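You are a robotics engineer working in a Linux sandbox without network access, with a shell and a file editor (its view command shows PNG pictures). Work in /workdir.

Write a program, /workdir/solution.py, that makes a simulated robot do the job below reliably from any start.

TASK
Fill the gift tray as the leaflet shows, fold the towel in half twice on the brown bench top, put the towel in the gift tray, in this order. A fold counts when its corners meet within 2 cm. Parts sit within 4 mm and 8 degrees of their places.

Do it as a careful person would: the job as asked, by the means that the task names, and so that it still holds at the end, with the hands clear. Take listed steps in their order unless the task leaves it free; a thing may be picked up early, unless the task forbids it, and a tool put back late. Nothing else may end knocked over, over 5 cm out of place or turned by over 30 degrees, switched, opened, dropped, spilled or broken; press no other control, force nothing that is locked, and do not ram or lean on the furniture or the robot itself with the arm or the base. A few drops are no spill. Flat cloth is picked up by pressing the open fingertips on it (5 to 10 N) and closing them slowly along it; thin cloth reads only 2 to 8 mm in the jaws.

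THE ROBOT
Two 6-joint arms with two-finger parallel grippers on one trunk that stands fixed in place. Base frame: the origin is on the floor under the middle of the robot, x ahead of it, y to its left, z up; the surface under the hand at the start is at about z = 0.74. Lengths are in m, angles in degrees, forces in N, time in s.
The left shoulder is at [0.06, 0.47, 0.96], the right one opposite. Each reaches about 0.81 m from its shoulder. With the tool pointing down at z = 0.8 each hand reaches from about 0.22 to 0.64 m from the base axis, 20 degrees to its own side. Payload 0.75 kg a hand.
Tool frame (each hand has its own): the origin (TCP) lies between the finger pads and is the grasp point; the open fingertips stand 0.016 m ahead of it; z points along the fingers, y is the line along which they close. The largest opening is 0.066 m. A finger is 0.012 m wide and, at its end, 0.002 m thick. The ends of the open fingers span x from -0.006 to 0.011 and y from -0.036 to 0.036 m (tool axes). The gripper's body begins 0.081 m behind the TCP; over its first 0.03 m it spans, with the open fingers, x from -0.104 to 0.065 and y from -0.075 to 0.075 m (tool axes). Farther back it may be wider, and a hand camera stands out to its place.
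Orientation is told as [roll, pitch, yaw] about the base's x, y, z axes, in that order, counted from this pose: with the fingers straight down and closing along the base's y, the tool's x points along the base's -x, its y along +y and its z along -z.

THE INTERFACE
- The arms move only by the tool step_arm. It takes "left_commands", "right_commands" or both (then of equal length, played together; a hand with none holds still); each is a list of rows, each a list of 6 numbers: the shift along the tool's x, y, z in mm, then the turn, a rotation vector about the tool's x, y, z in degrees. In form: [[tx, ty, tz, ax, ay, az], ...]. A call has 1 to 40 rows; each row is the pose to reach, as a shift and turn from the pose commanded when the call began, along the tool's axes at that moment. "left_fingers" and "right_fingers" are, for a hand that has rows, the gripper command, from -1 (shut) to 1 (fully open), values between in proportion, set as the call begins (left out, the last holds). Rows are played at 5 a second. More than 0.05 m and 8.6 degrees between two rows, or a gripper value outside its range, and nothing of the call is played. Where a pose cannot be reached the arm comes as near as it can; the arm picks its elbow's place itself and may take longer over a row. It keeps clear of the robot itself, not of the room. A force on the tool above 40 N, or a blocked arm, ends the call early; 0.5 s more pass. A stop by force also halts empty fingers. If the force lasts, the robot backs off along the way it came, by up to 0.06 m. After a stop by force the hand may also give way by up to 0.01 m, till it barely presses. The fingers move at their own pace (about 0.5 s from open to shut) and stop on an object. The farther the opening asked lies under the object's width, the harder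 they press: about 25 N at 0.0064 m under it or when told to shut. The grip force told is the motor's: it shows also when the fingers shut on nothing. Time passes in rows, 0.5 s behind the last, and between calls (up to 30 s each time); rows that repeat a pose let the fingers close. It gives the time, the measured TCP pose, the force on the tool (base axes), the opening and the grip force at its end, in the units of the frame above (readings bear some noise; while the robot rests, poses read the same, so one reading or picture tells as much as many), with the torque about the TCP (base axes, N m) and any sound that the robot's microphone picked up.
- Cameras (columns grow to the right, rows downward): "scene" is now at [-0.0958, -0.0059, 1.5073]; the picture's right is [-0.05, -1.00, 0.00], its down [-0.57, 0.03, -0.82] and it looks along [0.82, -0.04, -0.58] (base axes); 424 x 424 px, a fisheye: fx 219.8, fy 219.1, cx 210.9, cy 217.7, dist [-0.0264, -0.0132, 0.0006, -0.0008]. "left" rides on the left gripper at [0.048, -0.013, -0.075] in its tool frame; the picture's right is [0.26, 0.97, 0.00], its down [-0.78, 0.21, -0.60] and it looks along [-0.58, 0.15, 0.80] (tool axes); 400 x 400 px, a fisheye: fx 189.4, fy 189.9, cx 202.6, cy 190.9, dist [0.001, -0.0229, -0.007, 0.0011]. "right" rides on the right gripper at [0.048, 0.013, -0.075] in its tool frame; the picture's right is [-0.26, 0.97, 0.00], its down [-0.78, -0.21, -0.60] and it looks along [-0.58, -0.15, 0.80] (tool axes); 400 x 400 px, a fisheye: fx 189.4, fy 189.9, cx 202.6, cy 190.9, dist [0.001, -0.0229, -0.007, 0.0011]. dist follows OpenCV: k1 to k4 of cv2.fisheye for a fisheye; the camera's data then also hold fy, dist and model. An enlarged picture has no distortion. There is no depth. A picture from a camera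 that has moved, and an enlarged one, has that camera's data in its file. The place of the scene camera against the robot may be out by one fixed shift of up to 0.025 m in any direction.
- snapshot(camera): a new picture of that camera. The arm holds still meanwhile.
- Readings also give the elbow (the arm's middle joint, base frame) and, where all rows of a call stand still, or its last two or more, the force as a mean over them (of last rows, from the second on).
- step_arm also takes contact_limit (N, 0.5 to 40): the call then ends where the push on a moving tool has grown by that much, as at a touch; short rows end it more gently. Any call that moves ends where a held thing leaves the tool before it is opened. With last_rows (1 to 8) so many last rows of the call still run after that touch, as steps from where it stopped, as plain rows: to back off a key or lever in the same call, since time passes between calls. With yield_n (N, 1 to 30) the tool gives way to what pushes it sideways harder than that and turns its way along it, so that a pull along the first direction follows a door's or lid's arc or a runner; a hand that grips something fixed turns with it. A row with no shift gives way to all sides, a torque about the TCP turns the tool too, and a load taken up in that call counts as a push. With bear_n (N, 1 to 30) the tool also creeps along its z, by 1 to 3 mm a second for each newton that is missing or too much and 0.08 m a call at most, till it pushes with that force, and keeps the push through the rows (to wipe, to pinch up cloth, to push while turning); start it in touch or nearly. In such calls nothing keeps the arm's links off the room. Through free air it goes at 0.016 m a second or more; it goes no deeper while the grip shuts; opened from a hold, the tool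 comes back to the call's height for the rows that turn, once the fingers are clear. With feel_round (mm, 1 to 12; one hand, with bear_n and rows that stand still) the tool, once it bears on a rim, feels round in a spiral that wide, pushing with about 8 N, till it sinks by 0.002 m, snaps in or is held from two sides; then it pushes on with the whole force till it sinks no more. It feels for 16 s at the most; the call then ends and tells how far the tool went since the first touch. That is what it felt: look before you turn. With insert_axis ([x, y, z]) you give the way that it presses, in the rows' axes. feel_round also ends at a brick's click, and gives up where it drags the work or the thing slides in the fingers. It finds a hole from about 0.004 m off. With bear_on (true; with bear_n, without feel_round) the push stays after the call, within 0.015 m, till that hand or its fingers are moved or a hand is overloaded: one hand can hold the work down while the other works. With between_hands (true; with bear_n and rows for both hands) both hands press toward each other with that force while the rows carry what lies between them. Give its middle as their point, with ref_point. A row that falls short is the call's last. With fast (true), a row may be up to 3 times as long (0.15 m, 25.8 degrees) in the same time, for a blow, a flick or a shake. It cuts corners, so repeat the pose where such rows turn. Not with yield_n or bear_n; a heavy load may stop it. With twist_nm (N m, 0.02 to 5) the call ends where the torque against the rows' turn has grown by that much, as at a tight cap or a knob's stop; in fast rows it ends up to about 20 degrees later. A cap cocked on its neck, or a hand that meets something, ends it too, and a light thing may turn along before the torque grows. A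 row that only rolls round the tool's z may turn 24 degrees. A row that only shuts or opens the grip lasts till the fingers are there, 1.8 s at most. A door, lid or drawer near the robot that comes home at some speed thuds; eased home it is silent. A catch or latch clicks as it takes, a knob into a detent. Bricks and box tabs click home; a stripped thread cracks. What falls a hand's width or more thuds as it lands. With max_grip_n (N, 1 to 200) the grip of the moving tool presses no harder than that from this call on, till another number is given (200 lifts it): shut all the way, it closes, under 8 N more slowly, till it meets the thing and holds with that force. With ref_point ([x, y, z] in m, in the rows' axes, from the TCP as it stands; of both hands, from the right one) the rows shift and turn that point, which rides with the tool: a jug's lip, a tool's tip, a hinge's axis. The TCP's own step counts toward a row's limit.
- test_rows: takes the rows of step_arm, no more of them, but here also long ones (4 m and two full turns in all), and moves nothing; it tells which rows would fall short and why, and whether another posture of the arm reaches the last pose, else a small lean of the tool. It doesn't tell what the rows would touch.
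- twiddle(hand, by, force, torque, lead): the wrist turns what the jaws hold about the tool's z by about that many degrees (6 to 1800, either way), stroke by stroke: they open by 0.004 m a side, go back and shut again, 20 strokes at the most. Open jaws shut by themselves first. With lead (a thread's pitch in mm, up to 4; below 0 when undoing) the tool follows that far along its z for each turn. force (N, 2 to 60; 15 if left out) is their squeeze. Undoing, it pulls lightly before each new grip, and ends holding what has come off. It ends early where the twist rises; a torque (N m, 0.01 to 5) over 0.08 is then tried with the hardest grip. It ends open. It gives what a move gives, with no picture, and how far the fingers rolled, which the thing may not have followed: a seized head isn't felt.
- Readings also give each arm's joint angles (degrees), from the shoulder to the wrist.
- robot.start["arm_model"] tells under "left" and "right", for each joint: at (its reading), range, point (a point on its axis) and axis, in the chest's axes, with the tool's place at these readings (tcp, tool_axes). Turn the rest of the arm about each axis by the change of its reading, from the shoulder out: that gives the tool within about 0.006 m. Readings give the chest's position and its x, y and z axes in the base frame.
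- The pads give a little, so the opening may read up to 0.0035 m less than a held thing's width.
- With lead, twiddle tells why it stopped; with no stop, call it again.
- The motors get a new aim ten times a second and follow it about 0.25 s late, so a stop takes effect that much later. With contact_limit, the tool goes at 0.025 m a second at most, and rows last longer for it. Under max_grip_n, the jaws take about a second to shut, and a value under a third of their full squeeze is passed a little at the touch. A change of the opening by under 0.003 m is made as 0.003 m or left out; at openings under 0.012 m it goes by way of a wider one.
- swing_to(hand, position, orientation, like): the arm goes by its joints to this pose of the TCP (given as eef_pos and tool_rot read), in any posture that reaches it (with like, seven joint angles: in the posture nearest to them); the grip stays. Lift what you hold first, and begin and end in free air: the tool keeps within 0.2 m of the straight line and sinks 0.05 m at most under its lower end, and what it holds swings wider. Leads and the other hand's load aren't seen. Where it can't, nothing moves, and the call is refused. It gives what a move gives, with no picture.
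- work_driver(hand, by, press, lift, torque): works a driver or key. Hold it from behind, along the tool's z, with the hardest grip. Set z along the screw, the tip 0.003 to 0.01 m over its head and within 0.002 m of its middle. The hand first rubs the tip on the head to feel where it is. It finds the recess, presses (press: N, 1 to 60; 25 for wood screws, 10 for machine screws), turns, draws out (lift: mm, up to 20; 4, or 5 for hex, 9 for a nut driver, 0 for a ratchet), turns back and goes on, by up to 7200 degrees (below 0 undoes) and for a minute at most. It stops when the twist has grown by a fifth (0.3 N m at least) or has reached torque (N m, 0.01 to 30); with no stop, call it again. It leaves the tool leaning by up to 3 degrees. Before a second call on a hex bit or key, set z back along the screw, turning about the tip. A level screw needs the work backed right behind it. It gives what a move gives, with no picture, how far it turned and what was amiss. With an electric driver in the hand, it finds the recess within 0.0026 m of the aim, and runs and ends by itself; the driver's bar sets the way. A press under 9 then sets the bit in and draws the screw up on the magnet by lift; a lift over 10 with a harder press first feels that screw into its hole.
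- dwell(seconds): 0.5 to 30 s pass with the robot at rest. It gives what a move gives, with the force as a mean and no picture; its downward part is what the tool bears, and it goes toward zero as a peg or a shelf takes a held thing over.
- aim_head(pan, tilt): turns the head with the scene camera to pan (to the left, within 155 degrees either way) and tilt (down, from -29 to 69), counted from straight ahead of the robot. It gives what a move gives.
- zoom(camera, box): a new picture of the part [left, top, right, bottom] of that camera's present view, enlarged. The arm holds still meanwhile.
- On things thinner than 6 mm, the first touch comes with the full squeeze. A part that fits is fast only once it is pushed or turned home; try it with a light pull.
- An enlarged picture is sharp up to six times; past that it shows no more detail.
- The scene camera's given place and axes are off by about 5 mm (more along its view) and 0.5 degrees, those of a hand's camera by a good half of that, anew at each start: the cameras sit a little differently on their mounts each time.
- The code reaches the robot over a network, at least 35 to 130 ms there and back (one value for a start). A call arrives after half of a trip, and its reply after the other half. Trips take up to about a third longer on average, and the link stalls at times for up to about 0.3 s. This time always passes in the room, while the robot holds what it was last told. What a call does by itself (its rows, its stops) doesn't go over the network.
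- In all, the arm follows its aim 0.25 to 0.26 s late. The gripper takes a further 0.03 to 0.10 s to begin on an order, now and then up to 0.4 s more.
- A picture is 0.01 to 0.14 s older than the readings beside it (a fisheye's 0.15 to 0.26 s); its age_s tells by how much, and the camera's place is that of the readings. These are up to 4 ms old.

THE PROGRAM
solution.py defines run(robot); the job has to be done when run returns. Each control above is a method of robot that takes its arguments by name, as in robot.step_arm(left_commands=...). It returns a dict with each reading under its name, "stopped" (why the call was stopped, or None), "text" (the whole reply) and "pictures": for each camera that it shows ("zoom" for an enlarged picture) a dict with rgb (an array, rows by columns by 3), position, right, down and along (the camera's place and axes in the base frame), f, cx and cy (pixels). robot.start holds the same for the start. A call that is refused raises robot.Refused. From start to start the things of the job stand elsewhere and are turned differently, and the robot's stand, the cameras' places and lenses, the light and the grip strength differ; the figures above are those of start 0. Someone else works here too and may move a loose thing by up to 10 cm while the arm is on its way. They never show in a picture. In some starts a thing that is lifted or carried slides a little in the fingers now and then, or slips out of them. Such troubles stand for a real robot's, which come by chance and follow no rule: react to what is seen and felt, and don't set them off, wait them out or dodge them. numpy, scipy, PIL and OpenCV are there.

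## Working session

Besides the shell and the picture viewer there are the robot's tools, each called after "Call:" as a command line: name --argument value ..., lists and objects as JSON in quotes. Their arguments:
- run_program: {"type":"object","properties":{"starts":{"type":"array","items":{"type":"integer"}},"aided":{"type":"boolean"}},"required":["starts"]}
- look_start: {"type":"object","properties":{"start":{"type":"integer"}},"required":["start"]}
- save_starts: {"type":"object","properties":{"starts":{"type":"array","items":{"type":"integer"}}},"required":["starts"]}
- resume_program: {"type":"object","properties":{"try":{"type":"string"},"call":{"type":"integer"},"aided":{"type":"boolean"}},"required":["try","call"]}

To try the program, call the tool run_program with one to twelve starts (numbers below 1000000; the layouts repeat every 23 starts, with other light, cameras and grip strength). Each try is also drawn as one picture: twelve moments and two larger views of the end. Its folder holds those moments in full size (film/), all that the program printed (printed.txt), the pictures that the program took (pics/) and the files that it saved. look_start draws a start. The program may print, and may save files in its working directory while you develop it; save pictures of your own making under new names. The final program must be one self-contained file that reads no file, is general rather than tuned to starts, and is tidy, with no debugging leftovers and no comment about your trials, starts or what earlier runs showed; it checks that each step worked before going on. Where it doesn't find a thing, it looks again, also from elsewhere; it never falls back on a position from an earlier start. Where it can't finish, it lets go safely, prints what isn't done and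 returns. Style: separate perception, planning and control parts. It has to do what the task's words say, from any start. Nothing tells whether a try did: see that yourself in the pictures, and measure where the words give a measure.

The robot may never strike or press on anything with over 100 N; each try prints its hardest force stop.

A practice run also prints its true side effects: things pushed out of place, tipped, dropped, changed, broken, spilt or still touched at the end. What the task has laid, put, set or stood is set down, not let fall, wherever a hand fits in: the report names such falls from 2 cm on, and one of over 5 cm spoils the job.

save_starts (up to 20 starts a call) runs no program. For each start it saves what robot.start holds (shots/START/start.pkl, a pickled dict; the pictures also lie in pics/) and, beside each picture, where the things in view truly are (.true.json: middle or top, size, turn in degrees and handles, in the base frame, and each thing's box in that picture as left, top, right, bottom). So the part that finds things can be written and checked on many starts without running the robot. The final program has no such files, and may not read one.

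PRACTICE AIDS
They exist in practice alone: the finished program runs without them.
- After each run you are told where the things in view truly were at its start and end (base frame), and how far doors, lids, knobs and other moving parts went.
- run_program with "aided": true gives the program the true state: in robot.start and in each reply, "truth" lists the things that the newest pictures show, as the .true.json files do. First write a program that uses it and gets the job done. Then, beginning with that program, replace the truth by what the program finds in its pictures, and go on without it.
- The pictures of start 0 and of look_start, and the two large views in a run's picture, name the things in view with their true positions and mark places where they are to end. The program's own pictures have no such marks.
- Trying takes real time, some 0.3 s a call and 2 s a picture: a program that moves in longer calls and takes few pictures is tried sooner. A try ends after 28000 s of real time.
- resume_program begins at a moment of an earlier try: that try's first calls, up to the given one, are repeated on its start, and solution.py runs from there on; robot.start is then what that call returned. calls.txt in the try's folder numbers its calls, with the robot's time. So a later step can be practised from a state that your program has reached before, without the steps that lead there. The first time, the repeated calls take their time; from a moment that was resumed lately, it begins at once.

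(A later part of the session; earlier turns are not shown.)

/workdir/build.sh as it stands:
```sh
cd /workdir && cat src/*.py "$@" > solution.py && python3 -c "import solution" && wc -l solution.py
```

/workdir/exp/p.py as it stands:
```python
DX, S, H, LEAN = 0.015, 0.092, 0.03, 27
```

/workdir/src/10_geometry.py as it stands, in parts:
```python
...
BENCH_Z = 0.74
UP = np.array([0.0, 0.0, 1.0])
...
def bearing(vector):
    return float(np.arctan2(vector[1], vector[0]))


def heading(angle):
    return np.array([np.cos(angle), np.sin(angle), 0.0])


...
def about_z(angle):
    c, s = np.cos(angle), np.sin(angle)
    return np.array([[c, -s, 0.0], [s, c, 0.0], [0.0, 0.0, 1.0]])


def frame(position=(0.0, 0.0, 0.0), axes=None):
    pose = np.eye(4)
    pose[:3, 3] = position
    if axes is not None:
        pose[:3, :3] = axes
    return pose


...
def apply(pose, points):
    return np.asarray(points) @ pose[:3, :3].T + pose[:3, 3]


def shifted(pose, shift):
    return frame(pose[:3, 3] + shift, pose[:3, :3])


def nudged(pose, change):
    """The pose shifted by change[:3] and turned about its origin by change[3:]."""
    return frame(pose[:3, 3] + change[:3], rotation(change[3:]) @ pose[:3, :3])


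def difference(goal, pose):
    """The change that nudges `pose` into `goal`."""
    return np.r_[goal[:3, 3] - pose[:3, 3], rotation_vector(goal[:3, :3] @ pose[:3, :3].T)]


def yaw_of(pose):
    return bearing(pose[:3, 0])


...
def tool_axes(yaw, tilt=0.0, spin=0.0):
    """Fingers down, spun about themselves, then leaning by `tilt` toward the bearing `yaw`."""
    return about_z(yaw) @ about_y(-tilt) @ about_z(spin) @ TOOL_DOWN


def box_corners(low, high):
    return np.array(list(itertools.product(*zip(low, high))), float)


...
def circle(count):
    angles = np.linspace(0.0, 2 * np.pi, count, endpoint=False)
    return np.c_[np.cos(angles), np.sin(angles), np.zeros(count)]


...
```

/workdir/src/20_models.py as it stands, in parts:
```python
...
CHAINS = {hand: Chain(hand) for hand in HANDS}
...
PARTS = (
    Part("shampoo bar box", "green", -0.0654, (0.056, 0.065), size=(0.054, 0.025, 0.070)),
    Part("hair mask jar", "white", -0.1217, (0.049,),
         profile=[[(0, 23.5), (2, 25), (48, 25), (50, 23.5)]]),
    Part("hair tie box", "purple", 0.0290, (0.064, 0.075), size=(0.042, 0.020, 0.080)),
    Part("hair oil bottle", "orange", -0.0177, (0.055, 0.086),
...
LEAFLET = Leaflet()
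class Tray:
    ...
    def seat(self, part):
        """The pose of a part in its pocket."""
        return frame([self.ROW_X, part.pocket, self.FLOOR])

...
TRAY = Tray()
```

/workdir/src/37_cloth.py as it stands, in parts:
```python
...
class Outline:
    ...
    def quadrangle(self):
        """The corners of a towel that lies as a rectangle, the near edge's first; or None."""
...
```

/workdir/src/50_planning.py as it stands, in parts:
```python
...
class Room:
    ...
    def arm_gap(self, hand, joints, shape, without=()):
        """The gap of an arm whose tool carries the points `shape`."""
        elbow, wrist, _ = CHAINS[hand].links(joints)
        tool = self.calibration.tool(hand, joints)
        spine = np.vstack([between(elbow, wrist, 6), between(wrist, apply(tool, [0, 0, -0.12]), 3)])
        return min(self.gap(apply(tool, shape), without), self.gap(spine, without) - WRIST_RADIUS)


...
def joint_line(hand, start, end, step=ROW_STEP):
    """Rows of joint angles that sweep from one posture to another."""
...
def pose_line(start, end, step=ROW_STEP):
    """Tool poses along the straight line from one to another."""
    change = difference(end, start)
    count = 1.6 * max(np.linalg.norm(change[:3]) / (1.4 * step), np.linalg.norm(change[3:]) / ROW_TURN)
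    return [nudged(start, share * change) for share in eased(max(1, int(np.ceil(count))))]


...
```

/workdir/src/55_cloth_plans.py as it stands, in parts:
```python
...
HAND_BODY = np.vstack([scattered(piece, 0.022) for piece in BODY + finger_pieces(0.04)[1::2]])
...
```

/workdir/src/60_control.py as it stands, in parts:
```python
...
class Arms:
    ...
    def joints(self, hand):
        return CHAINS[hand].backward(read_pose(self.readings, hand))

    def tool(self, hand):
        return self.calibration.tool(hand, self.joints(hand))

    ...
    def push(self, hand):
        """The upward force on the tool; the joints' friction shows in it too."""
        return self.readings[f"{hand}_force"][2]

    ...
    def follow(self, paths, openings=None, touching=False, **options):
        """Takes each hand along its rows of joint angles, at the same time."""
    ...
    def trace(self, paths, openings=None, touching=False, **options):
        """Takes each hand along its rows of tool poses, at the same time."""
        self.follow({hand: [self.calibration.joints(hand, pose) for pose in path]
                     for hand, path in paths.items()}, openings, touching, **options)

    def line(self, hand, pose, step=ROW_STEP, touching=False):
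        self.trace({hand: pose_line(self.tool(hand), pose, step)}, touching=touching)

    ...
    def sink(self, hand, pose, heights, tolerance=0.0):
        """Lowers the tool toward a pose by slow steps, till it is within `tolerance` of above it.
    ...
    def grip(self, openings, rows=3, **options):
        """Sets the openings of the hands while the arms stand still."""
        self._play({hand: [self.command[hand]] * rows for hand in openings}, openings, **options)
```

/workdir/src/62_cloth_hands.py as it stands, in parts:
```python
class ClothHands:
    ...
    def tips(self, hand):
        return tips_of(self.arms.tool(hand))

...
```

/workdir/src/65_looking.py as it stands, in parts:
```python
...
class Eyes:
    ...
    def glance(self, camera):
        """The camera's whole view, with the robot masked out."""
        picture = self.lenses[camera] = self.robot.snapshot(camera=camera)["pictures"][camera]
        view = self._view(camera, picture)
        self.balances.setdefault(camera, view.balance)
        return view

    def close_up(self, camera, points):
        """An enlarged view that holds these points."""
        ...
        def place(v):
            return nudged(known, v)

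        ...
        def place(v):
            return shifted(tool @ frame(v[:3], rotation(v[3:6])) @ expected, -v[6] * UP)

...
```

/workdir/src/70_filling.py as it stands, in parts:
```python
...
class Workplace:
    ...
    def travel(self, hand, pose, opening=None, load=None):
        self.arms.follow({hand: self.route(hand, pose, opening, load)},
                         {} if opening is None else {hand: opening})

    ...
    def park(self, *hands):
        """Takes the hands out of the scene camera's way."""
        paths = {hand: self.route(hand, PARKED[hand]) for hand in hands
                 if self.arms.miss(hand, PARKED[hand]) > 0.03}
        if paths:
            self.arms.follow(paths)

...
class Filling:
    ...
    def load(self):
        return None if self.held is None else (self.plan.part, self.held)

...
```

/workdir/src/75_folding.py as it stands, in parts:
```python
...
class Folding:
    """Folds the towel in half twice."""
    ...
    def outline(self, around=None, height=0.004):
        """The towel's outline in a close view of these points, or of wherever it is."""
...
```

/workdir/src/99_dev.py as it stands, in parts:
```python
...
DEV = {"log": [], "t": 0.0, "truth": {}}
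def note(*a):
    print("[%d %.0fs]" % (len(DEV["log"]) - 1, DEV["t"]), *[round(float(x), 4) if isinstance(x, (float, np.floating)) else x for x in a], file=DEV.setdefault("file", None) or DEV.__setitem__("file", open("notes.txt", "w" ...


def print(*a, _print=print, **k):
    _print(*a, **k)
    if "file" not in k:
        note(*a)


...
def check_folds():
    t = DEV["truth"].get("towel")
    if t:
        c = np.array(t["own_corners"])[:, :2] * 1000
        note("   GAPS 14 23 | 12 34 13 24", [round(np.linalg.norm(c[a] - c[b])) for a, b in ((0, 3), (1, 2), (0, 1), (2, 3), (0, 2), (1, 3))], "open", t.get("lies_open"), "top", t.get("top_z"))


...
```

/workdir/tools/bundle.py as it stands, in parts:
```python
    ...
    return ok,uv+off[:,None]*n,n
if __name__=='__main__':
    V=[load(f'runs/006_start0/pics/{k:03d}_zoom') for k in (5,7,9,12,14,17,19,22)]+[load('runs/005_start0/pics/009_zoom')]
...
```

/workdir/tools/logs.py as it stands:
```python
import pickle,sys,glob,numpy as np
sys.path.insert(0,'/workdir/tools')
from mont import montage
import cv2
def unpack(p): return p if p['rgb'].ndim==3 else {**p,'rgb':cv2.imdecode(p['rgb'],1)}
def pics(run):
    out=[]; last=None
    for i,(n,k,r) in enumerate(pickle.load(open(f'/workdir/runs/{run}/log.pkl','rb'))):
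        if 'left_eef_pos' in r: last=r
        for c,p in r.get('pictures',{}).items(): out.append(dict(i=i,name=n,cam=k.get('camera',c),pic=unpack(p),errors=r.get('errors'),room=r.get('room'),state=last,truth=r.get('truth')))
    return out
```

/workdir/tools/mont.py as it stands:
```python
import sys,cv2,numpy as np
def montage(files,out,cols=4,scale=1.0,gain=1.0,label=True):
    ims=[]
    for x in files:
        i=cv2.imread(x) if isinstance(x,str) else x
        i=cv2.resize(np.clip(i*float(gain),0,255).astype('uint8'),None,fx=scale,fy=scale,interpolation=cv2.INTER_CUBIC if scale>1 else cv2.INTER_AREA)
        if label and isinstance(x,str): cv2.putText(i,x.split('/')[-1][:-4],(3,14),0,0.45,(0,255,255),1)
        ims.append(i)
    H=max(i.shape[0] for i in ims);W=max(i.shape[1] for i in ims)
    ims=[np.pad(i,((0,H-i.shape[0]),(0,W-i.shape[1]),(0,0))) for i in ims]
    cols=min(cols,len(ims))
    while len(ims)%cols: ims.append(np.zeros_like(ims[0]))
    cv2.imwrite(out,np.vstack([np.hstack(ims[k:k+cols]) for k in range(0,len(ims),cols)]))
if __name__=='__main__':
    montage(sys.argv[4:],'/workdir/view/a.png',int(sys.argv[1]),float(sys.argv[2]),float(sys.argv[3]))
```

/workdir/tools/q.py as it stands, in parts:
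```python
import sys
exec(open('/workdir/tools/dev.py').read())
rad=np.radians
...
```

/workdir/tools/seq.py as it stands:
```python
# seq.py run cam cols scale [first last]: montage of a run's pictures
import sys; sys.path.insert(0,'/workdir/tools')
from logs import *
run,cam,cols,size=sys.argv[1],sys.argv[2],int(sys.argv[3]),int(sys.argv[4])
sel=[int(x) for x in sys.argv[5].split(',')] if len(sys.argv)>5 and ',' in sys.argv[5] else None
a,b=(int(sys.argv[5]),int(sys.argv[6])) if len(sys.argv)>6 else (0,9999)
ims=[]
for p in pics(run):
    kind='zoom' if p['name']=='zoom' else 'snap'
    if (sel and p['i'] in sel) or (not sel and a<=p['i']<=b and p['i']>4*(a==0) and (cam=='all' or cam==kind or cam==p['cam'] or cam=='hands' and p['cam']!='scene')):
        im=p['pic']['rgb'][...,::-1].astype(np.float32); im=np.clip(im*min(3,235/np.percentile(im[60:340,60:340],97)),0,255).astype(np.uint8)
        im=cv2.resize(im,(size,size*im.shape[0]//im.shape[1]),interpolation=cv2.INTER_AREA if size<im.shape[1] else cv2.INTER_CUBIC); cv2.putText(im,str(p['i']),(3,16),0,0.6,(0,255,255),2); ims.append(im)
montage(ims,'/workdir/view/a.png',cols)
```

```bash
cd /workdir; r=$(ls runs | tail -1); grep -v "sink\|  at " runs/$r/notes.txt | sed 's/array//g' | cut -c1-200 | tail -n +9; python3 tools/seq.py $r all 5 320 20 99
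```

```text
[16 582s] low 0.1619 14.9
[19 584s] o32 [[310, -29, 19], [311, -42, 3], [328, -47, 8], [302, -57, 8]] tips [327, 15, 8] 0.0304
[19 584s] low 0.3767 15.2
[22 588s] shut [[306, -24, 26], [308, -34, 3], [324, -44, 8], [299, -48, 5]] tips [329, 18, 7] 0.0113
[23 588s] bay [ 487.2 -327.7  744. ] 2.0537
[23 588s]    reach 20.7546 gap 22.0144
[25 591s] peel [[355, -28, 158], [342, -25, 118], [365, -45, 129], [341, -44, 126]] tips [375, 15, 133] 0.009
[25 591s]    reach 6.721 gap 40.0
[27 595s] hang [[413, -20, 310], [397, -17, 279], [425, -38, 283], [402, -38, 277]] tips [433, 23, 286] 0.009
[28 595s]    reach 18.1641 gap 40.0
[30 600s] over [[546, -366, 313], [530, -361, 282], [556, -384, 286], [535, -382, 278]] tips [567, -325, 288] 0.009
[30 600s]    reach 8.2961 gap 40.0
[32 604s] half [[424, -367, 145], [409, -355, 105], [432, -383, 114], [410, -378, 110]] tips [446, -327, 122] 0.009
[32 604s]    reach 2.1086 gap 11.7785
[34 607s] low [[368, -371, 39], [371, -343, 7], [394, -388, 7], [368, -387, 7]] tips [391, -329, 20] 0.009
[37 609s] open [[372, -372, 26], [375, -341, 7], [403, -390, 7], [373, -397, 7]] tips [390, -329, 19] 0.025
[37 609s]    reach 3.9519 gap 19.4773
[39 612s] back [[355, -369, 11], [371, -343, 7], [401, -393, 7], [361, -399, 8]] tips [347, -329, 86] 0.025
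[42 620s] off [[355, -369, 11], [371, -343, 7], [401, -393, 7], [361, -399, 8]] tips [277, -620, 298] 0.025
[42 620s]     end rel to c2 [[-17, -25, 4], [0, 0, 0], [28, -51, 0], [-12, -56, 1]]
[42 620s]    GAPS 14 23 | 12 34 13 24 [31, 58, 31, 40, 52, 57] open 0.27 top 0.786
[42 620s] real 124.972 cpu 1.6965
```

View /workdir/view/a.png

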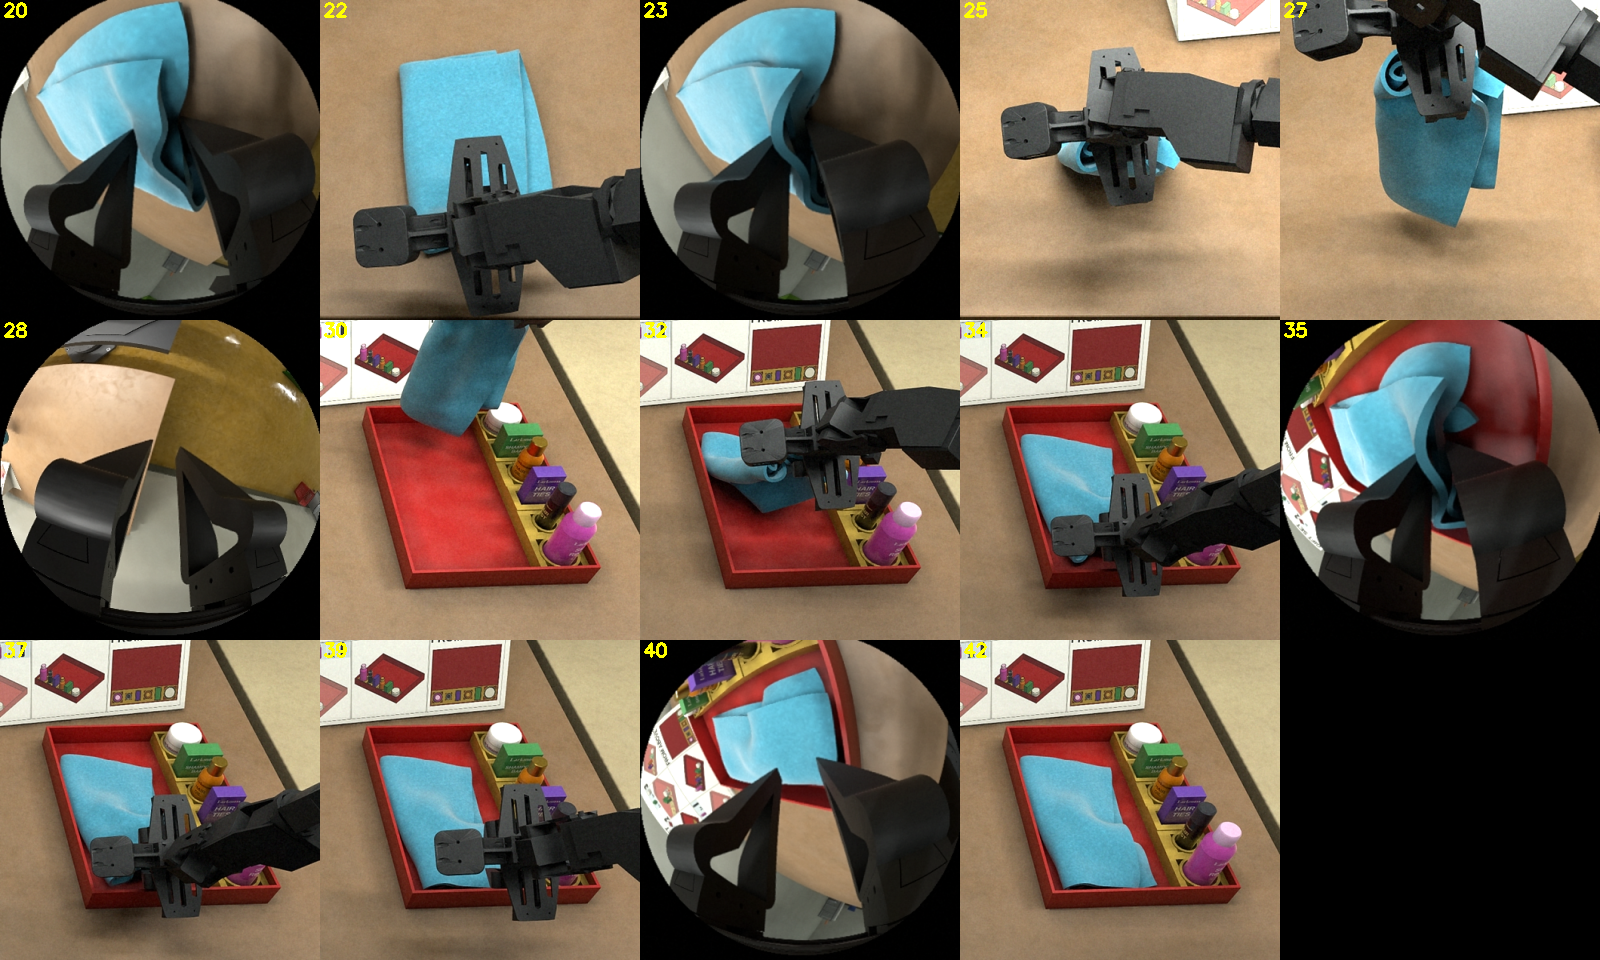

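```bash
cd /workdir; cat > exp/slib.py <<'EOF'
rad = np.radians
BOX = ((0.24, -0.1, 0.74), (0.56, 0.13, 0.80))


def C():
    return np.array(DEV["truth"]["towel"]["own_corners"])


def peek(f, tag="", box=BOX, hand="right"):
    f.eyes.close_up("scene", box_corners(*box))
    c = C()
    note(tag, (c * 1000 - [0, 0, 740]).round().astype(int).tolist(), "tips", (1000 * (f.hands.tips(hand) - [0, 0, BENCH_Z])).round().astype(int).tolist(), f.arms.opening(hand))


def jaw_pose(low, yaw, lean, opening, spin):
    axes = tool_axes(yaw, lean, spin)
    tip = min((axes @ [0.003, side * opening / 2, 0.017] for side in (-1, 1)), key=lambda tip: tip[2])
    return frame(low - tip, axes)


def rel(tag, yaw):
    c = C()
    d = (c - c[1]) @ about_z(yaw) * 1000
    note("   ", tag, "rel to c2", d.round().astype(int).tolist())
    check_folds()


def scoop(f, hand, mid, yaw, spin, depth=0.047, height=0.017, openings=(0.052, 0.040, 0.032)):
    ax = heading(yaw)
    def pose(opening, h=height, z=0.0):
        lean = np.arcsin(h / opening)
        return jaw_pose(mid + (depth - opening * np.cos(lean)) * ax + z * UP, yaw, lean, opening, spin)
    def low():
        t, o = f.arms.tool(hand), f.arms.opening(hand)
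        return min(apply(t, [[0.003, side * o / 2, 0.017] for side in (-1, 1)])[:, 2]) - BENCH_Z
    first = pose(0.066, height + 0.003)
    reach = [round(np.degrees(f.room.reach(hand, pose(o)))) for o in (0.066, *openings)]
    note("reach", reach)
    assert min(reach) > 2
    f.place.travel(hand, shifted(first, 0.08 * UP), 0.066)
    f.arms.sink(hand, first, (0.05, 0.03, 0.01))
    def pressing():
        return dict(bear_n=7, insert_axis=(f.arms.tool(hand)[:3, :3].T @ -UP).tolist())
    f.arms.grip({hand: 0.066}, 8, **pressing())
    for opening in openings:
        path = pose_line(f.arms.tool(hand), pose(opening, z=low()), 0.01)
        f.arms.trace({hand: path + path[-1:] * 4}, {hand: opening}, touching=True, **pressing())
    note("low", 1000 * low(), f.arms.push(hand))
    f.arms.grip({hand: 0.0}, 6, max_grip_n=40, **pressing())
    peek(f, "shut", hand=hand)
    f.eyes.glance(hand)
    return np.arcsin(height / openings[-1])


def go(f, hand, poses, step=0.014):
    path, last = [], f.arms.tool(hand)
    for p in poses:
        n = int(max(np.linalg.norm(difference(p, last)[:3]) / step, np.linalg.norm(difference(p, last)[3:]) / 0.08)) + 1
        path += [nudged(last, difference(p, last) * (i + 1) / n) for i in range(n)]
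        last = p
    reach = np.degrees(min(f.room.reach(hand, p) for p in path))
    gap = 1000 * min(f.room.arm_gap(hand, f.room.calibration.joints(hand, p), HAND_BODY) for p in path)
    if reach < 6 or gap < 10:
        note("   reach", reach, "gap", gap)
    assert reach > 1.5 and gap > 3
    f.arms.trace({hand: path})
EOF
cat > exp/s2.py <<'EOF'


def experiment(place):
    f = Folding(place)
    q = f.outline(height=0.012).quadrangle()
    long = bearing(q[2:].mean(0) - q[:2].mean(0))
    rel("start", long)
    if HAND == "left":
        mid, yaw = (q[0] + q[3]) / 2, long - np.pi / 2
    else:
        mid, yaw = q[1] + SHARE * (q[2] - q[1]), long + np.pi / 2
    spin = max((np.pi / 2, -np.pi / 2), key=lambda s: f.room.reach(HAND, jaw_pose(mid, yaw, 0.5, 0.03, s)))
    lean = scoop(f, HAND, mid, yaw, spin, depth=DEPTH, height=HEIGHT)
    def key(ahead, height):
        return jaw_pose(mid + ahead * heading(yaw) + height * UP, yaw, lean, 0.0, spin)
    box = ((0.24, -0.12, 0.74), (0.56, 0.15, 0.88))
    go(f, HAND, [key(0.035, 0.04), key(0.06, 0.10), key(0.08, 0.16)])
    peek(f, "hang", box, HAND)
    f.eyes.glance(HAND)
    go(f, HAND, [key(0.11, 0.12), key(0.09, 0.09), key(0.05, 0.06)])
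    peek(f, "half", box, HAND)
    go(f, HAND, [key(0.02, 0.025), key(0.01, 0.01)])
    peek(f, "low", box, HAND)
    f.arms.grip({HAND: 0.025}, 4)
    go(f, HAND, [f.arms.tool(HAND) @ frame([0, 0, -0.08])], 0.01)
    f.eyes.glance(HAND)
    place.park(HAND)
    peek(f, "off", BOX, HAND)
    rel("end", long)
EOF
echo 'HAND, SHARE, DEPTH, HEIGHT = "left", 0.5, 0.047, 0.021' > exp/p.py; sh build.sh exp/slib.py exp/s2.py exp/p.py
```

```text
2651 solution.py
```

Call:
resume_program --try "041_start7" --call 302 --aided true

```text
start 7: the program ran to its end; ended at 606 s after 29 calls; force stops 0; side effects: none; picture: runs/047_start7/film.png
truly, at the start (base frame, m): gift tray middle [0.491, -0.361, 0.76], turned 92.0 degrees; hair mask jar middle [0.285, -0.173, 0.765], turned 172.0 degrees; shampoo bar box middle [0.525, -0.011, 0.775], turned -5.0 degrees; hair oil bottle middle [0.431, 0.008, 0.785], turned -104.0 degrees; hair tie box middle [0.51, -0.147, 0.78], turned -41.0 degrees; hair mist bottle middle [0.614, -0.089, 0.789], turned -109.0 degrees; conditioner bottle middle [0.623, -0.163, 0.799], turned 27.0 degrees; towel middle [0.433, 0.261, 0.757], its own corners [[0.295, 0.322, 0.743], [0.431, 0.282, 0.743], [0.604, 0.21, 0.743], [0.375, 0.106, 0.743]], 36% lying open; brown bench top top [0.605, 0.02, 0.74], turned -90.0 degrees; gift tray top [0.49, -0.328, 0.744], turned 92.0 degrees
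truly, at the end (base frame, m): gift tray middle [0.493, -0.361, 0.76], turned 92.0 degrees; hair mask jar middle [0.619, -0.444, 0.769], turned -157.0 degrees; shampoo bar box middle [0.561, -0.446, 0.779], turned 92.0 degrees; hair oil bottle middle [0.515, -0.448, 0.789], turned -148.0 degrees; hair tie box middle [0.467, -0.45, 0.784], turned -88.0 degrees; hair mist bottle middle [0.422, -0.452, 0.793], turned 178.0 degrees; conditioner bottle middle [0.37, -0.453, 0.803], turned -60.0 degrees; towel middle [0.407, 0.05, 0.765], its own corners [[0.351, 0.004, 0.743], [0.363, 0.07, 0.743], [0.367, 0.022, 0.743], [0.356, 0.022, 0.75]], 19% lying open; brown bench top top [0.605, 0.02, 0.74], turned -90.0 degrees; gift tray top [0.492, -0.328, 0.744], turned 92.0 degrees; sun fluid box middle [0.535, -0.82, 0.789], turned -75.0 degrees; wide lock lid middle [0.45, -0.895, 0.757], turned -99.0 degrees
```

```bash
cd /workdir; r=$(ls runs | tail -1); grep -v "sink\|  at " runs/$r/notes.txt | sed 's/array//g' | cut -c1-200 | tail -n +2; python3 tools/seq.py $r all 4 340 7 99; cp view/a.png view/b.png; echo 'HAND, SHARE, DEPTH, HEIGHT = "right", 0.4, 0.05, 0.015' > exp/p.py; sh build.sh exp/slib.py exp/s2.py exp/p.py
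```

```text
[6 560s]     start rel to c2 [[0, 13, 14], [0, 0, 0], [18, -3, 5], [-8, -14, 8]]
[6 560s]    GAPS 14 23 | 12 34 13 24 [28, 18, 13, 28, 24, 16] open 0.29 top 0.771
[6 560s] reach [26, 21, 17, 17]
[14 583s] low -0.5839 11.8
[16 585s] shut [[305, -38, 16], [306, -52, 3], [324, -54, 8], [300, -66, 10]] tips [415, 52, 7] 0.009
[19 589s] hang [[366, 11, 45], [376, 51, 4], [377, 13, 18], [368, 12, 14]] tips [413, 13, 151] 0.0086
[22 592s] half [[359, -36, 5], [373, 45, 3], [379, 0, 4], [369, -2, 14]] tips [409, 41, 55] 0.0086
[24 595s] low [[359, -19, 6], [371, 56, 2], [377, 10, 3], [365, 10, 10]] tips [405, 74, 16] 0.0086
[29 605s] off [[351, 4, 3], [363, 70, 3], [367, 22, 3], [356, 22, 10]] tips [277, 618, 302] 0.0246
[29 605s]     end rel to c2 [[-21, -64, 0], [0, 0, 0], [-3, -48, 0], [-13, -47, 7]]
[29 605s]    GAPS 14 23 | 12 34 13 24 [19, 48, 67, 11, 24, 49] open 0.19 top 0.809
[29 605s] real 84.3435 cpu 1.3236
2651 solution.py
```

Call:
resume_program --try "041_start7" --call 302 --aided true

```text
start 7: the program ran to its end; ended at 607 s after 29 calls; force stops 0; side effects: none; picture: runs/048_start7/film.png
truly, at the start (base frame, m): gift tray middle [0.491, -0.361, 0.76], turned 92.0 degrees; hair mask jar middle [0.285, -0.173, 0.765], turned 172.0 degrees; shampoo bar box middle [0.525, -0.011, 0.775], turned -5.0 degrees; hair oil bottle middle [0.431, 0.008, 0.785], turned -104.0 degrees; hair tie box middle [0.51, -0.147, 0.78], turned -41.0 degrees; hair mist bottle middle [0.614, -0.089, 0.789], turned -109.0 degrees; conditioner bottle middle [0.623, -0.163, 0.799], turned 27.0 degrees; towel middle [0.433, 0.261, 0.757], its own corners [[0.295, 0.322, 0.743], [0.431, 0.282, 0.743], [0.604, 0.21, 0.743], [0.375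, 0.106, 0.743]], 36% lying open; brown bench top top [0.605, 0.02, 0.74], turned -90.0 degrees; gift tray top [0.49, -0.328, 0.744], turned 92.0 degrees
truly, at the end (base frame, m): gift tray middle [0.493, -0.361, 0.76], turned 92.0 degrees; hair mask jar middle [0.619, -0.444, 0.769], turned -157.0 degrees; shampoo bar box middle [0.561, -0.446, 0.779], turned 92.0 degrees; hair oil bottle middle [0.515, -0.448, 0.789], turned -148.0 degrees; hair tie box middle [0.467, -0.45, 0.784], turned -88.0 degrees; hair mist bottle middle [0.422, -0.452, 0.793], turned 178.0 degrees; conditioner bottle middle [0.37, -0.453, 0.803], turned -60.0 degrees; towel middle [0.391, -0.004, 0.763], its own corners [[0.314, -0.082, 0.75], [0.353, -0.03, 0.748], [0.336, -0.079, 0.743], [0.316, -0.1, 0.745]], 20% lying open; brown bench top top [0.605, 0.02, 0.74], turned -90.0 degrees; gift tray top [0.492, -0.328, 0.744], turned 92.0 degrees; sun fluid box middle [0.535, -0.82, 0.789], turned -75.0 degrees; wide lock lid middle [0.45, -0.895, 0.757], turned -99.0 degrees
```

```bash
cd /workdir; r=$(ls runs | tail -1); grep -v "sink\|  at " runs/$r/notes.txt | sed 's/array//g' | cut -c1-200 | tail -n +2; python3 tools/seq.py $r all 4 340 7 99; python3 -c "
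import cv2,numpy as np
cv2.imwrite('view/a.png',np.vstack([cv2.imread('view/b.png'),cv2.imread('view/a.png')]))"
```

```text
[6 560s]     start rel to c2 [[0, 13, 14], [0, 0, 0], [18, -3, 5], [-8, -14, 8]]
[6 560s]    GAPS 14 23 | 12 34 13 24 [28, 18, 13, 28, 24, 16] open 0.29 top 0.771
[6 560s] reach [20, 21, 21, 22]
[14 583s] low 0.3454 10.0
[16 586s] shut [[323, -42, 16], [332, -52, 3], [347, -50, 8], [328, -69, 5]] tips [404, -8, 8] 0.009
[19 590s] hang [[345, -27, 142], [384, -21, 95], [362, -28, 136], [363, -47, 133]] tips [385, 24, 151] 0.0086
[22 593s] half [[332, -47, 42], [368, -23, 5], [349, -49, 35], [341, -66, 26]] tips [390, -4, 57] 0.0086
[24 595s] low [[321, -70, 14], [354, -27, 3], [336, -71, 3], [320, -87, 3]] tips [395, -36, 17] 0.0086
[29 607s] off [[314, -82, 10], [353, -30, 8], [336, -79, 3], [316, -100, 5]] tips [279, -619, 301] 0.0234
[29 607s]     end rel to c2 [[-46, -46, 2], [0, 0, 0], [-23, -46, -5], [-46, -64, -3]]
[29 607s]    GAPS 14 23 | 12 34 13 24 [18, 52, 65, 29, 22, 79] open 0.2 top 0.8
[29 607s] real 111.6722 cpu 1.4375
```

View /workdir/view/a.png

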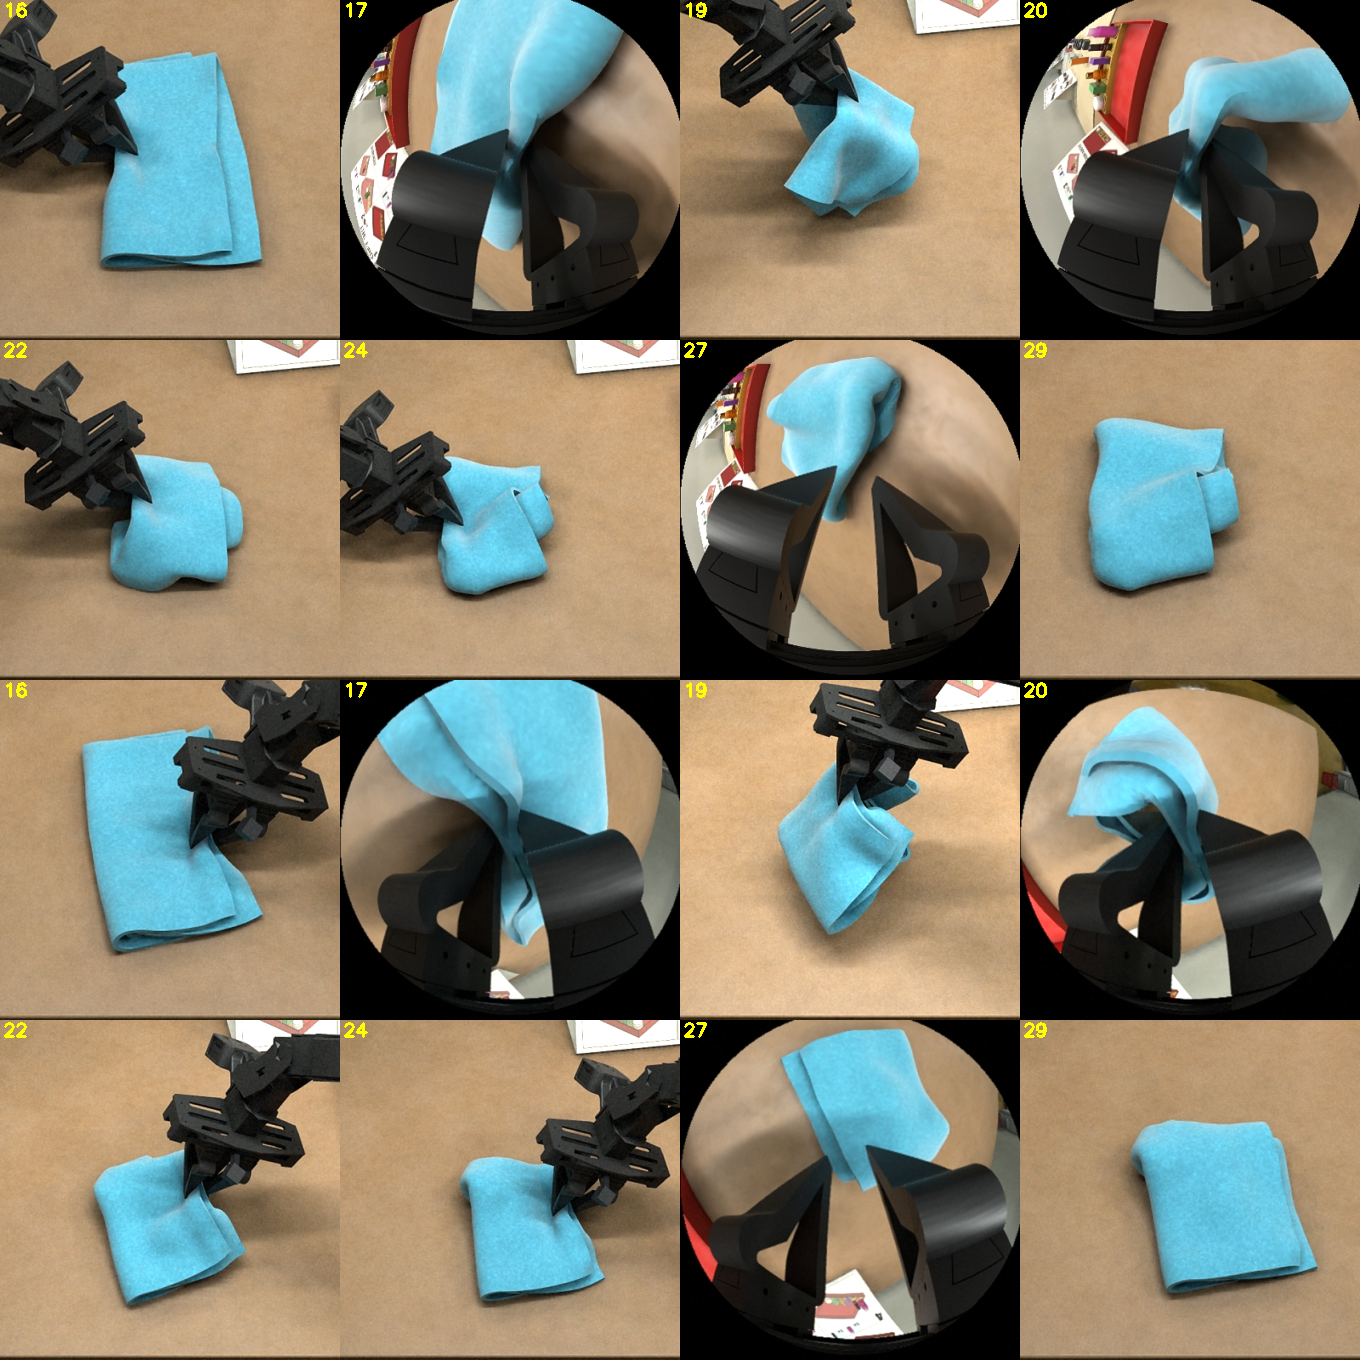

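```bash
cd /workdir; sed -n 1,60p tools/dev.py | cut -c1-170; grep -n "class Leaflet" -A22 src/20_models.py; python3 - <<'EOF'
import pickle
L=pickle.load(open('/workdir/tools/layouts.pkl','rb'))
print(type(L), len(L)); x=L[0]; print(x if not isinstance(x,dict) else {k:(v.shape if hasattr(v,'shape') else v) for k,v in x.items()})
EOF
```

```text
import glob,sys,pickle,time,json
sys.path.insert(0,'/workdir/tools')
exec(''.join(open(f).read() for f in sorted(glob.glob('/workdir/src/*.py'))))
del print
def note(*a): print("    ",*[round(float(x),4) if isinstance(x,(float,np.floating)) else x for x in a])
from logs import pics
from mont import montage
np.set_printoptions(precision=1,suppress=True,linewidth=170)
NAMED={p.name:p for p in (*PARTS,LEAFLET)}; NAMED['tray']=TRAY
def true_pose(truth,name):
    for t in truth:
        if t['name']==name and 'centre' in t: return frame(t['centre'][:2]+[t['foot_top_z'][0]],about_z(np.radians(t['yaw'])))
def show(view,k=1.0,gain=110):
    im=np.clip(view.rgb[...,::-1]*gain*(0.5+0.5*view.open[...,None]),0,255).astype(np.uint8); return cv2.resize(im,None,fx=k,fy=k,interpolation=cv2.INTER_CUBIC)
def dot(im,u,k,col,r=14):
    if np.all(np.abs(u)<3000): cv2.circle(im,tuple((((np.asarray(u)+.5)*k-.5)*16).astype(int)),r,col,-1,cv2.LINE_AA,4)
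def draw(view,items,k=1.0,im=None):
    if im is None: im=show(view,k)
    for model,pose in items:
        e=model.edges(apply(inverse(pose),view.eye)); sc=min(2,np.sqrt(view.focal[0]/190))
        for u in view.project(apply(pose,e.points)): dot(im,u,k,(255,0,255))
        P,px,n,_=match_edges(view,model,pose,2.5*sc); u=view.project(apply(pose,P)) if len(P) else []
        for a,b,c in zip(u,px,n):
            dot(im,a,k,(0,255,0) if abs((a-b)@c)<.9*sc else (255,255,0))
    return im
class Replay:
    """Rebuilds the program's state at a picture of a logged run."""
    def __init__(s,run):
        s.P=pics(run); s.start={**s.P[0]['state'],'pictures':{p['cam']:p['pic'] for p in s.P if p['i']<=3*('base' in s.P[0]['state'])}}; s.Refused=Exception; s.place=Work
        s.bal={}
        base=s.P[0]['state'].get('base')
        if base:
            s.place.calibration.mounts=base['mounts']; s.bal=dict(base['balances']); s.place.eyes.balances=dict(s.bal); return
        for p in s.P[3:]:
            if p['name']=='snapshot' and p['cam'] not in s.bal: s.at(p['i']); s.bal[p['cam']]=s.place.eyes.balances[p['cam']]=s.view.balance
    def at(s,i):
        p=s.p=[p for p in s.P if p['i']==i][0]; pl=s.place
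        pl.calibration.errors=p['errors']; pl.arms.readings=p['state']; pl.room.poses={NAMED[k]:v for k,v in p['room'].items() if k in NAMED}
        s.view=pl.eyes._view(p['cam'],p['pic']); s.truth={t['name']:t for t in p['truth'] or []}
        return s.view
    def true(s,part):
        t=s.truth[getattr(part,'name','gift tray')]; return frame(np.array(t['centre'])-part.middle,about_z(np.radians(t['yaw'])))
def plan_image(view,z=0.744,k=0.001,box=(0.15,0.75,-0.2,0.6)):
    xs=np.arange(box[1],box[0],-k); ys=np.arange(box[3],box[2],-k)
    g=np.stack(np.broadcast_arrays(xs[:,None],ys,z),-1)
    return sample(show(view),view.project(g)), lambda p: np.array([(box[3]-p[1])/k,(box[1]-p[0])/k])
class Shot:
    def __init__(s,k):
        s.start=pickle.load(open(f'/workdir/shots/{k}/start.pkl','rb')); s.Refused=Exception; s.place=Workplace(s)
        s.view=s.place.eyes._view('scene',s.start['pictures']['scene'])
        s.truth={t['name']:t for t in json.load(open(f'/workdir/shots/{k}/pics/000_scene.true.json'))['things']}
249:class Leaflet(Part):
250-    """The leaflet's front sheet, which leans back on the far side of the bench."""
251-
252-    LEAN = np.radians(20.0)
253-
254-    def __init__(self):
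255-        super().__init__("leaflet", "paper", None, (), size=(0.002, 0.42, 0.295))
256-
257-    def edges(self, eye, spacing=0.01):
258-        return super().edges(eye, spacing)
259-
260-    def patches(self, eye):
261-        edges = self.edges(eye, 0.025)
262-        points = np.vstack([edges.points + edges.inward * step for step in (0.01, 0.04, -0.02)])
263-        return [(self.colour, points, np.repeat([1.0, 0.6, -0.6], len(edges.points)))]
264-
265-    def distance(self, points):
266-        return super().distance(np.concatenate([np.minimum(points[..., :1], 0.0),
267-                                                points[..., 1:]], -1))
268-
269-
270-LEAFLET = Leaflet()
271-
<class 'dict'> 23
{'tray': (4, 4), 'leaflet': (4, 4), 'edge': 0.235, 'left': 0.635, 'towel': (4, 3)}
```

```bash
cd /workdir; cat > tools/lay.py <<'EOF'
exec(open('/workdir/tools/dev.py').read())
L=pickle.load(open('/workdir/tools/layouts.pkl','rb'))
def px(p): return (int((0.3-p[1])*270),int((0.9-p[0])*270))
def base(k):
    l=L[k]; im=np.full((230,290,3),255,np.uint8)
    cv2.line(im,px([l['edge'],.3]),px([l['edge'],-.75]),(120,120,120),1)
    cv2.line(im,px([.17,.3]),px([.17,-.75]),(0,0,0),1)
    t=l['tray']
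    poly=lambda pts,c,w=1: cv2.polylines(im,[np.array([px(p) for p in pts])],True,c,w,cv2.LINE_AA)
    poly(apply(t,[[-.125,-.16,0],[.125,-.16,0],[.125,.16,0],[-.125,.16,0]]),(0,0,220))
    for p in PARTS: cv2.circle(im,px((t@TRAY.seat(p))[:3,3]),int(p.cloud[:,2].max()*60),(160,0,160),-1)
    if l['leaflet'] is not None: poly(apply(l['leaflet'],LEAFLET.bounds[[0,1,3,2]]),(0,140,0))
    cv2.circle(im,px([.06,-.47]),4,(0,0,0),-1); cv2.ellipse(im,px([.06,-.47]),(int(.58*270),)*2,0,180,360,(200,200,200))
    site=frame([.334,.048,0],about_z(np.radians(20))); poly(apply(site,[[0,-.126,0],[.25,-.126,0],[.25,0.005,0],[0,0.005,0]]),(220,160,0))
    cv2.putText(im,str(k),(3,16),0,0.6,(0,0,0),2)
    return im,poly
if __name__=='__main__':
    montage([base(k)[0] for k in sorted(L)],'/workdir/view/a.png',6)
EOF
python3 tools/lay.py
```

```text
(no output)
```

View /workdir/view/a.png

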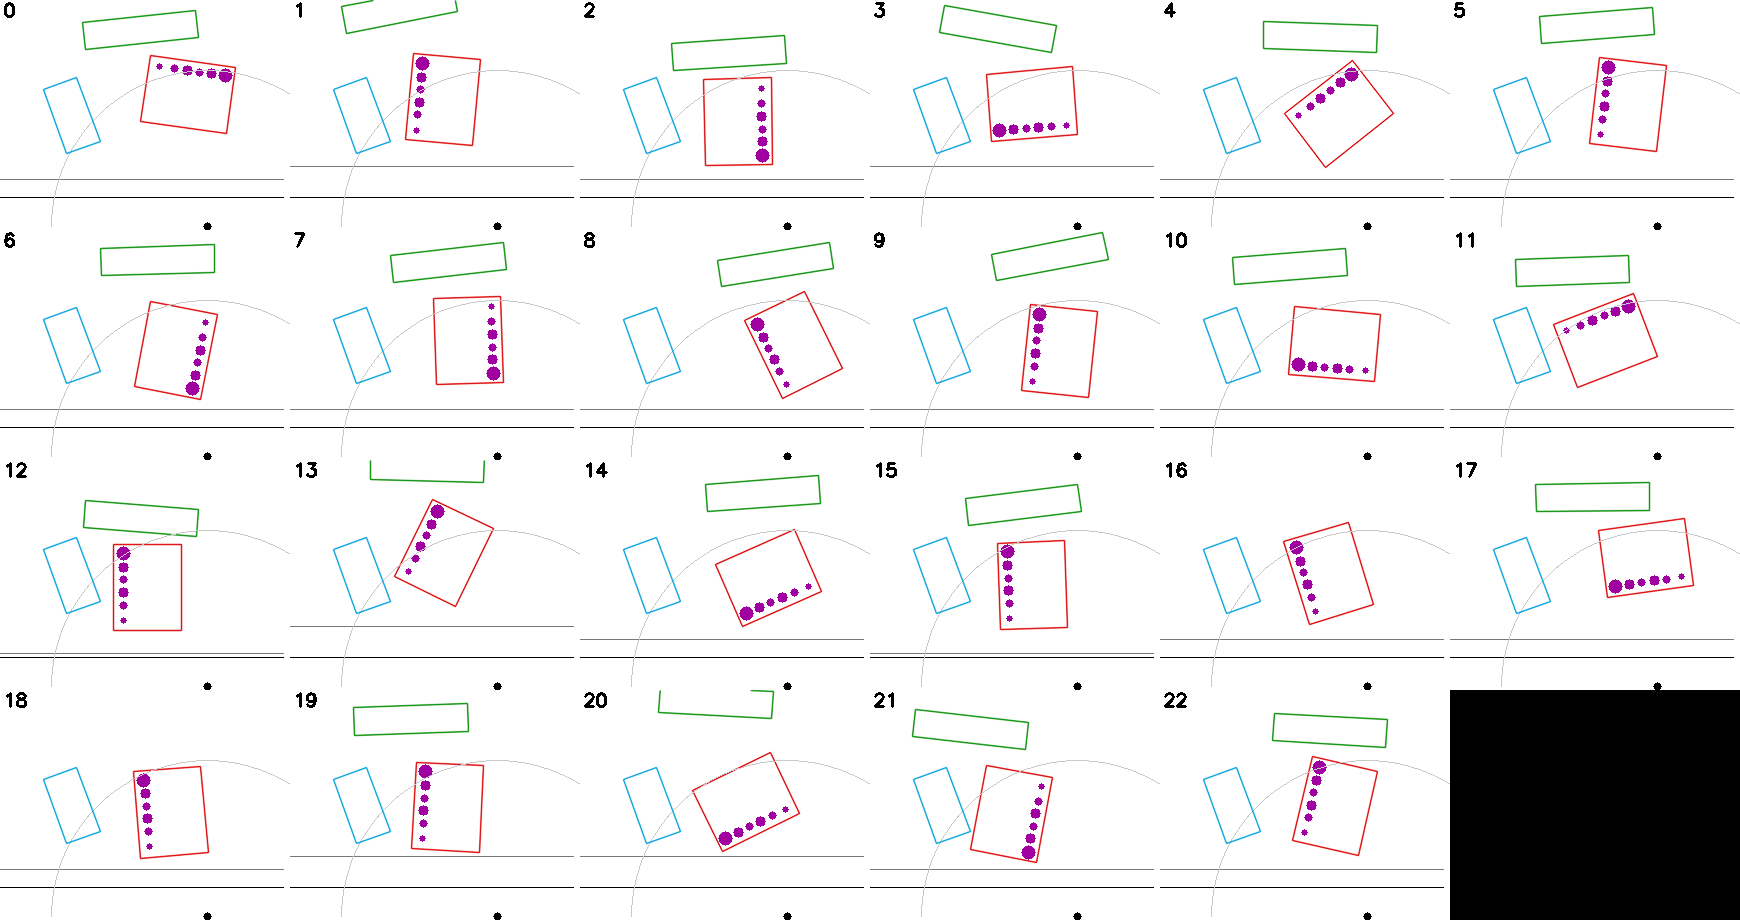

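```bash
cd /workdir; grep -n "class Chain" -A22 src/20_models.py | cut -c1-160; cat > exp/s3.py <<'EOF'


def experiment(place):
    f = Folding(place)
    q = f.outline(height=0.012).quadrangle()
    long = bearing(q[2:].mean(0) - q[:2].mean(0))
    rel("start", long)
    corner = C().mean(0) * [1, 1, 0] + BENCH_Z * UP
    yaw = long + rad(SKEW)
    upper = corner + ALONG * heading(long) + ASIDE * heading(long + np.pi / 2)
    mid = upper - 0.047 * heading(yaw)
    spin = SPIN
    lean = scoop(f, "right", mid, yaw, spin, height=0.015, openings=(0.052, 0.04, 0.03))
    tray = f.room.poses[TRAY]
    bay = apply(tray, TRAY.BAY) * [1, 1, 0] + BENCH_Z * UP
    way = max((yaw_of(tray) + np.pi / 2, yaw_of(tray) - np.pi / 2), key=lambda a: END * heading(a) @ (bay - CHAINS["right"].shoulder))
    tail = way + rad(SKEW)
    final = bay + (-0.125 + ALONG - 0.01) * heading(way) + (-0.066 + ASIDE - 0.003) * heading(way + np.pi / 2)
    note("bay", bay * 1000, np.degrees(way), final * 1000)
    def key(origin, yaw, ahead, height, lean):
        return jaw_pose(origin + ahead * heading(yaw) + height * UP, yaw, lean, 0.0, spin)
    go(f, "right", [key(mid, yaw, 0.05, 0.04, lean), key(mid, yaw, 0.08, 0.14, lean), key(mid, yaw, 0.12, 0.30, lean)])
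    peek(f, "hang", ((0.34, -0.1, 0.74), (0.56, 0.13, 1.0)))
    box = (bay - [0.22, 0.15, 0], bay + [0.2, 0.15, 0.1])
    rows = joint_line("right", f.arms.joints("right"), f.room.calibration.joints("right", key(final, tail, 0.32, 0.33, rad(LEANS[0]))), 0.015)
    f.arms.follow({"right": rows})
    go(f, "right", [key(final, tail, 0.32, 0.26, rad(LEANS[0]))])
    peek(f, "over", box)
    go(f, "right", [key(final, tail, 0.305, 0.225, rad(LEANS[0])), key(final, tail, 0.255, 0.21, rad(LEANS[0])), key(final, tail, 0.19, 0.185, rad(LEANS[1]))])
    peek(f, "wipe", box)
    go(f, "right", [key(final, tail, 0.12, 0.135, rad(LEANS[1])), key(final, tail, 0.06, 0.085, rad(LEANS[2]))])
    peek(f, "half", box)
    go(f, "right", [key(final, tail, -0.005, 0.05, rad(LEANS[2])), key(final, tail, 0.0, 0.018, rad(LEANS[2]))])
    peek(f, "low", box)
    f.eyes.glance("right")
    f.arms.grip({"right": 0.022}, 4)
    peek(f, "open", box)
    go(f, "right", [shifted(f.arms.tool("right"), -0.02 * heading(tail) + 0.025 * UP), shifted(f.arms.tool("right"), -0.035 * heading(tail) + 0.09 * UP)], 0.01)
    f.eyes.glance("right")
    place.park("right")
    peek(f, "off", box)
    rel("end", way)
EOF
echo 'SKEW, ALONG, ASIDE, SPIN, END, LEANS = 20, 0.04, 0.032, np.pi / 2, -1, (30, 15, 5)' > exp/p.py; sh build.sh exp/slib.py exp/s3.py exp/p.py
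```

```text
12:class Chain:
13-    """Kinematics of one arm: waist, shoulder, elbow and a spherical wrist (radians)."""
14-
15-    UPPER, FORE, HAND = 0.3059, 0.3, 0.1997
16-    UPPER_RISE = np.arctan2(0.3, 0.06)
17-    MOUNT = np.array([[0.0, 0.0, 1.0], [0.0, 1.0, 0.0], [-1.0, 0.0, 0.0]])
18-    LIMITS = np.radians([[-170, 170], [-100, 67], [22, 160], [-120, 120], [10, 122], [-168, 168]])
19-
20-    def __init__(self, hand):
21-        self.sign = -SIDE[hand]
22-        self.shoulder = np.array([0.06, 0.47 * SIDE[hand], 0.96])
23-
24-    def links(self, q):
25-        """Elbow, wrist and tool pose at these joint angles."""
26-        waist = about_z(self.sign * q[0])
27-        elbow = self.shoulder + self.UPPER * (waist @ about_y(q[1] - self.UPPER_RISE))[:, 0]
28-        axes = waist @ about_y(q[1] + q[2] - np.pi / 2)
29-        wrist = elbow + self.FORE * axes[:, 0]
30-        axes = axes @ about_x(self.sign * q[3]) @ about_y(q[4]) @ about_x(self.sign * q[5])
31-        return elbow, wrist, frame(wrist + self.HAND * axes[:, 0], axes @ self.MOUNT)
32-
33-    def forward(self, q):
34-        return self.links(q)[2]
2664 solution.py
```

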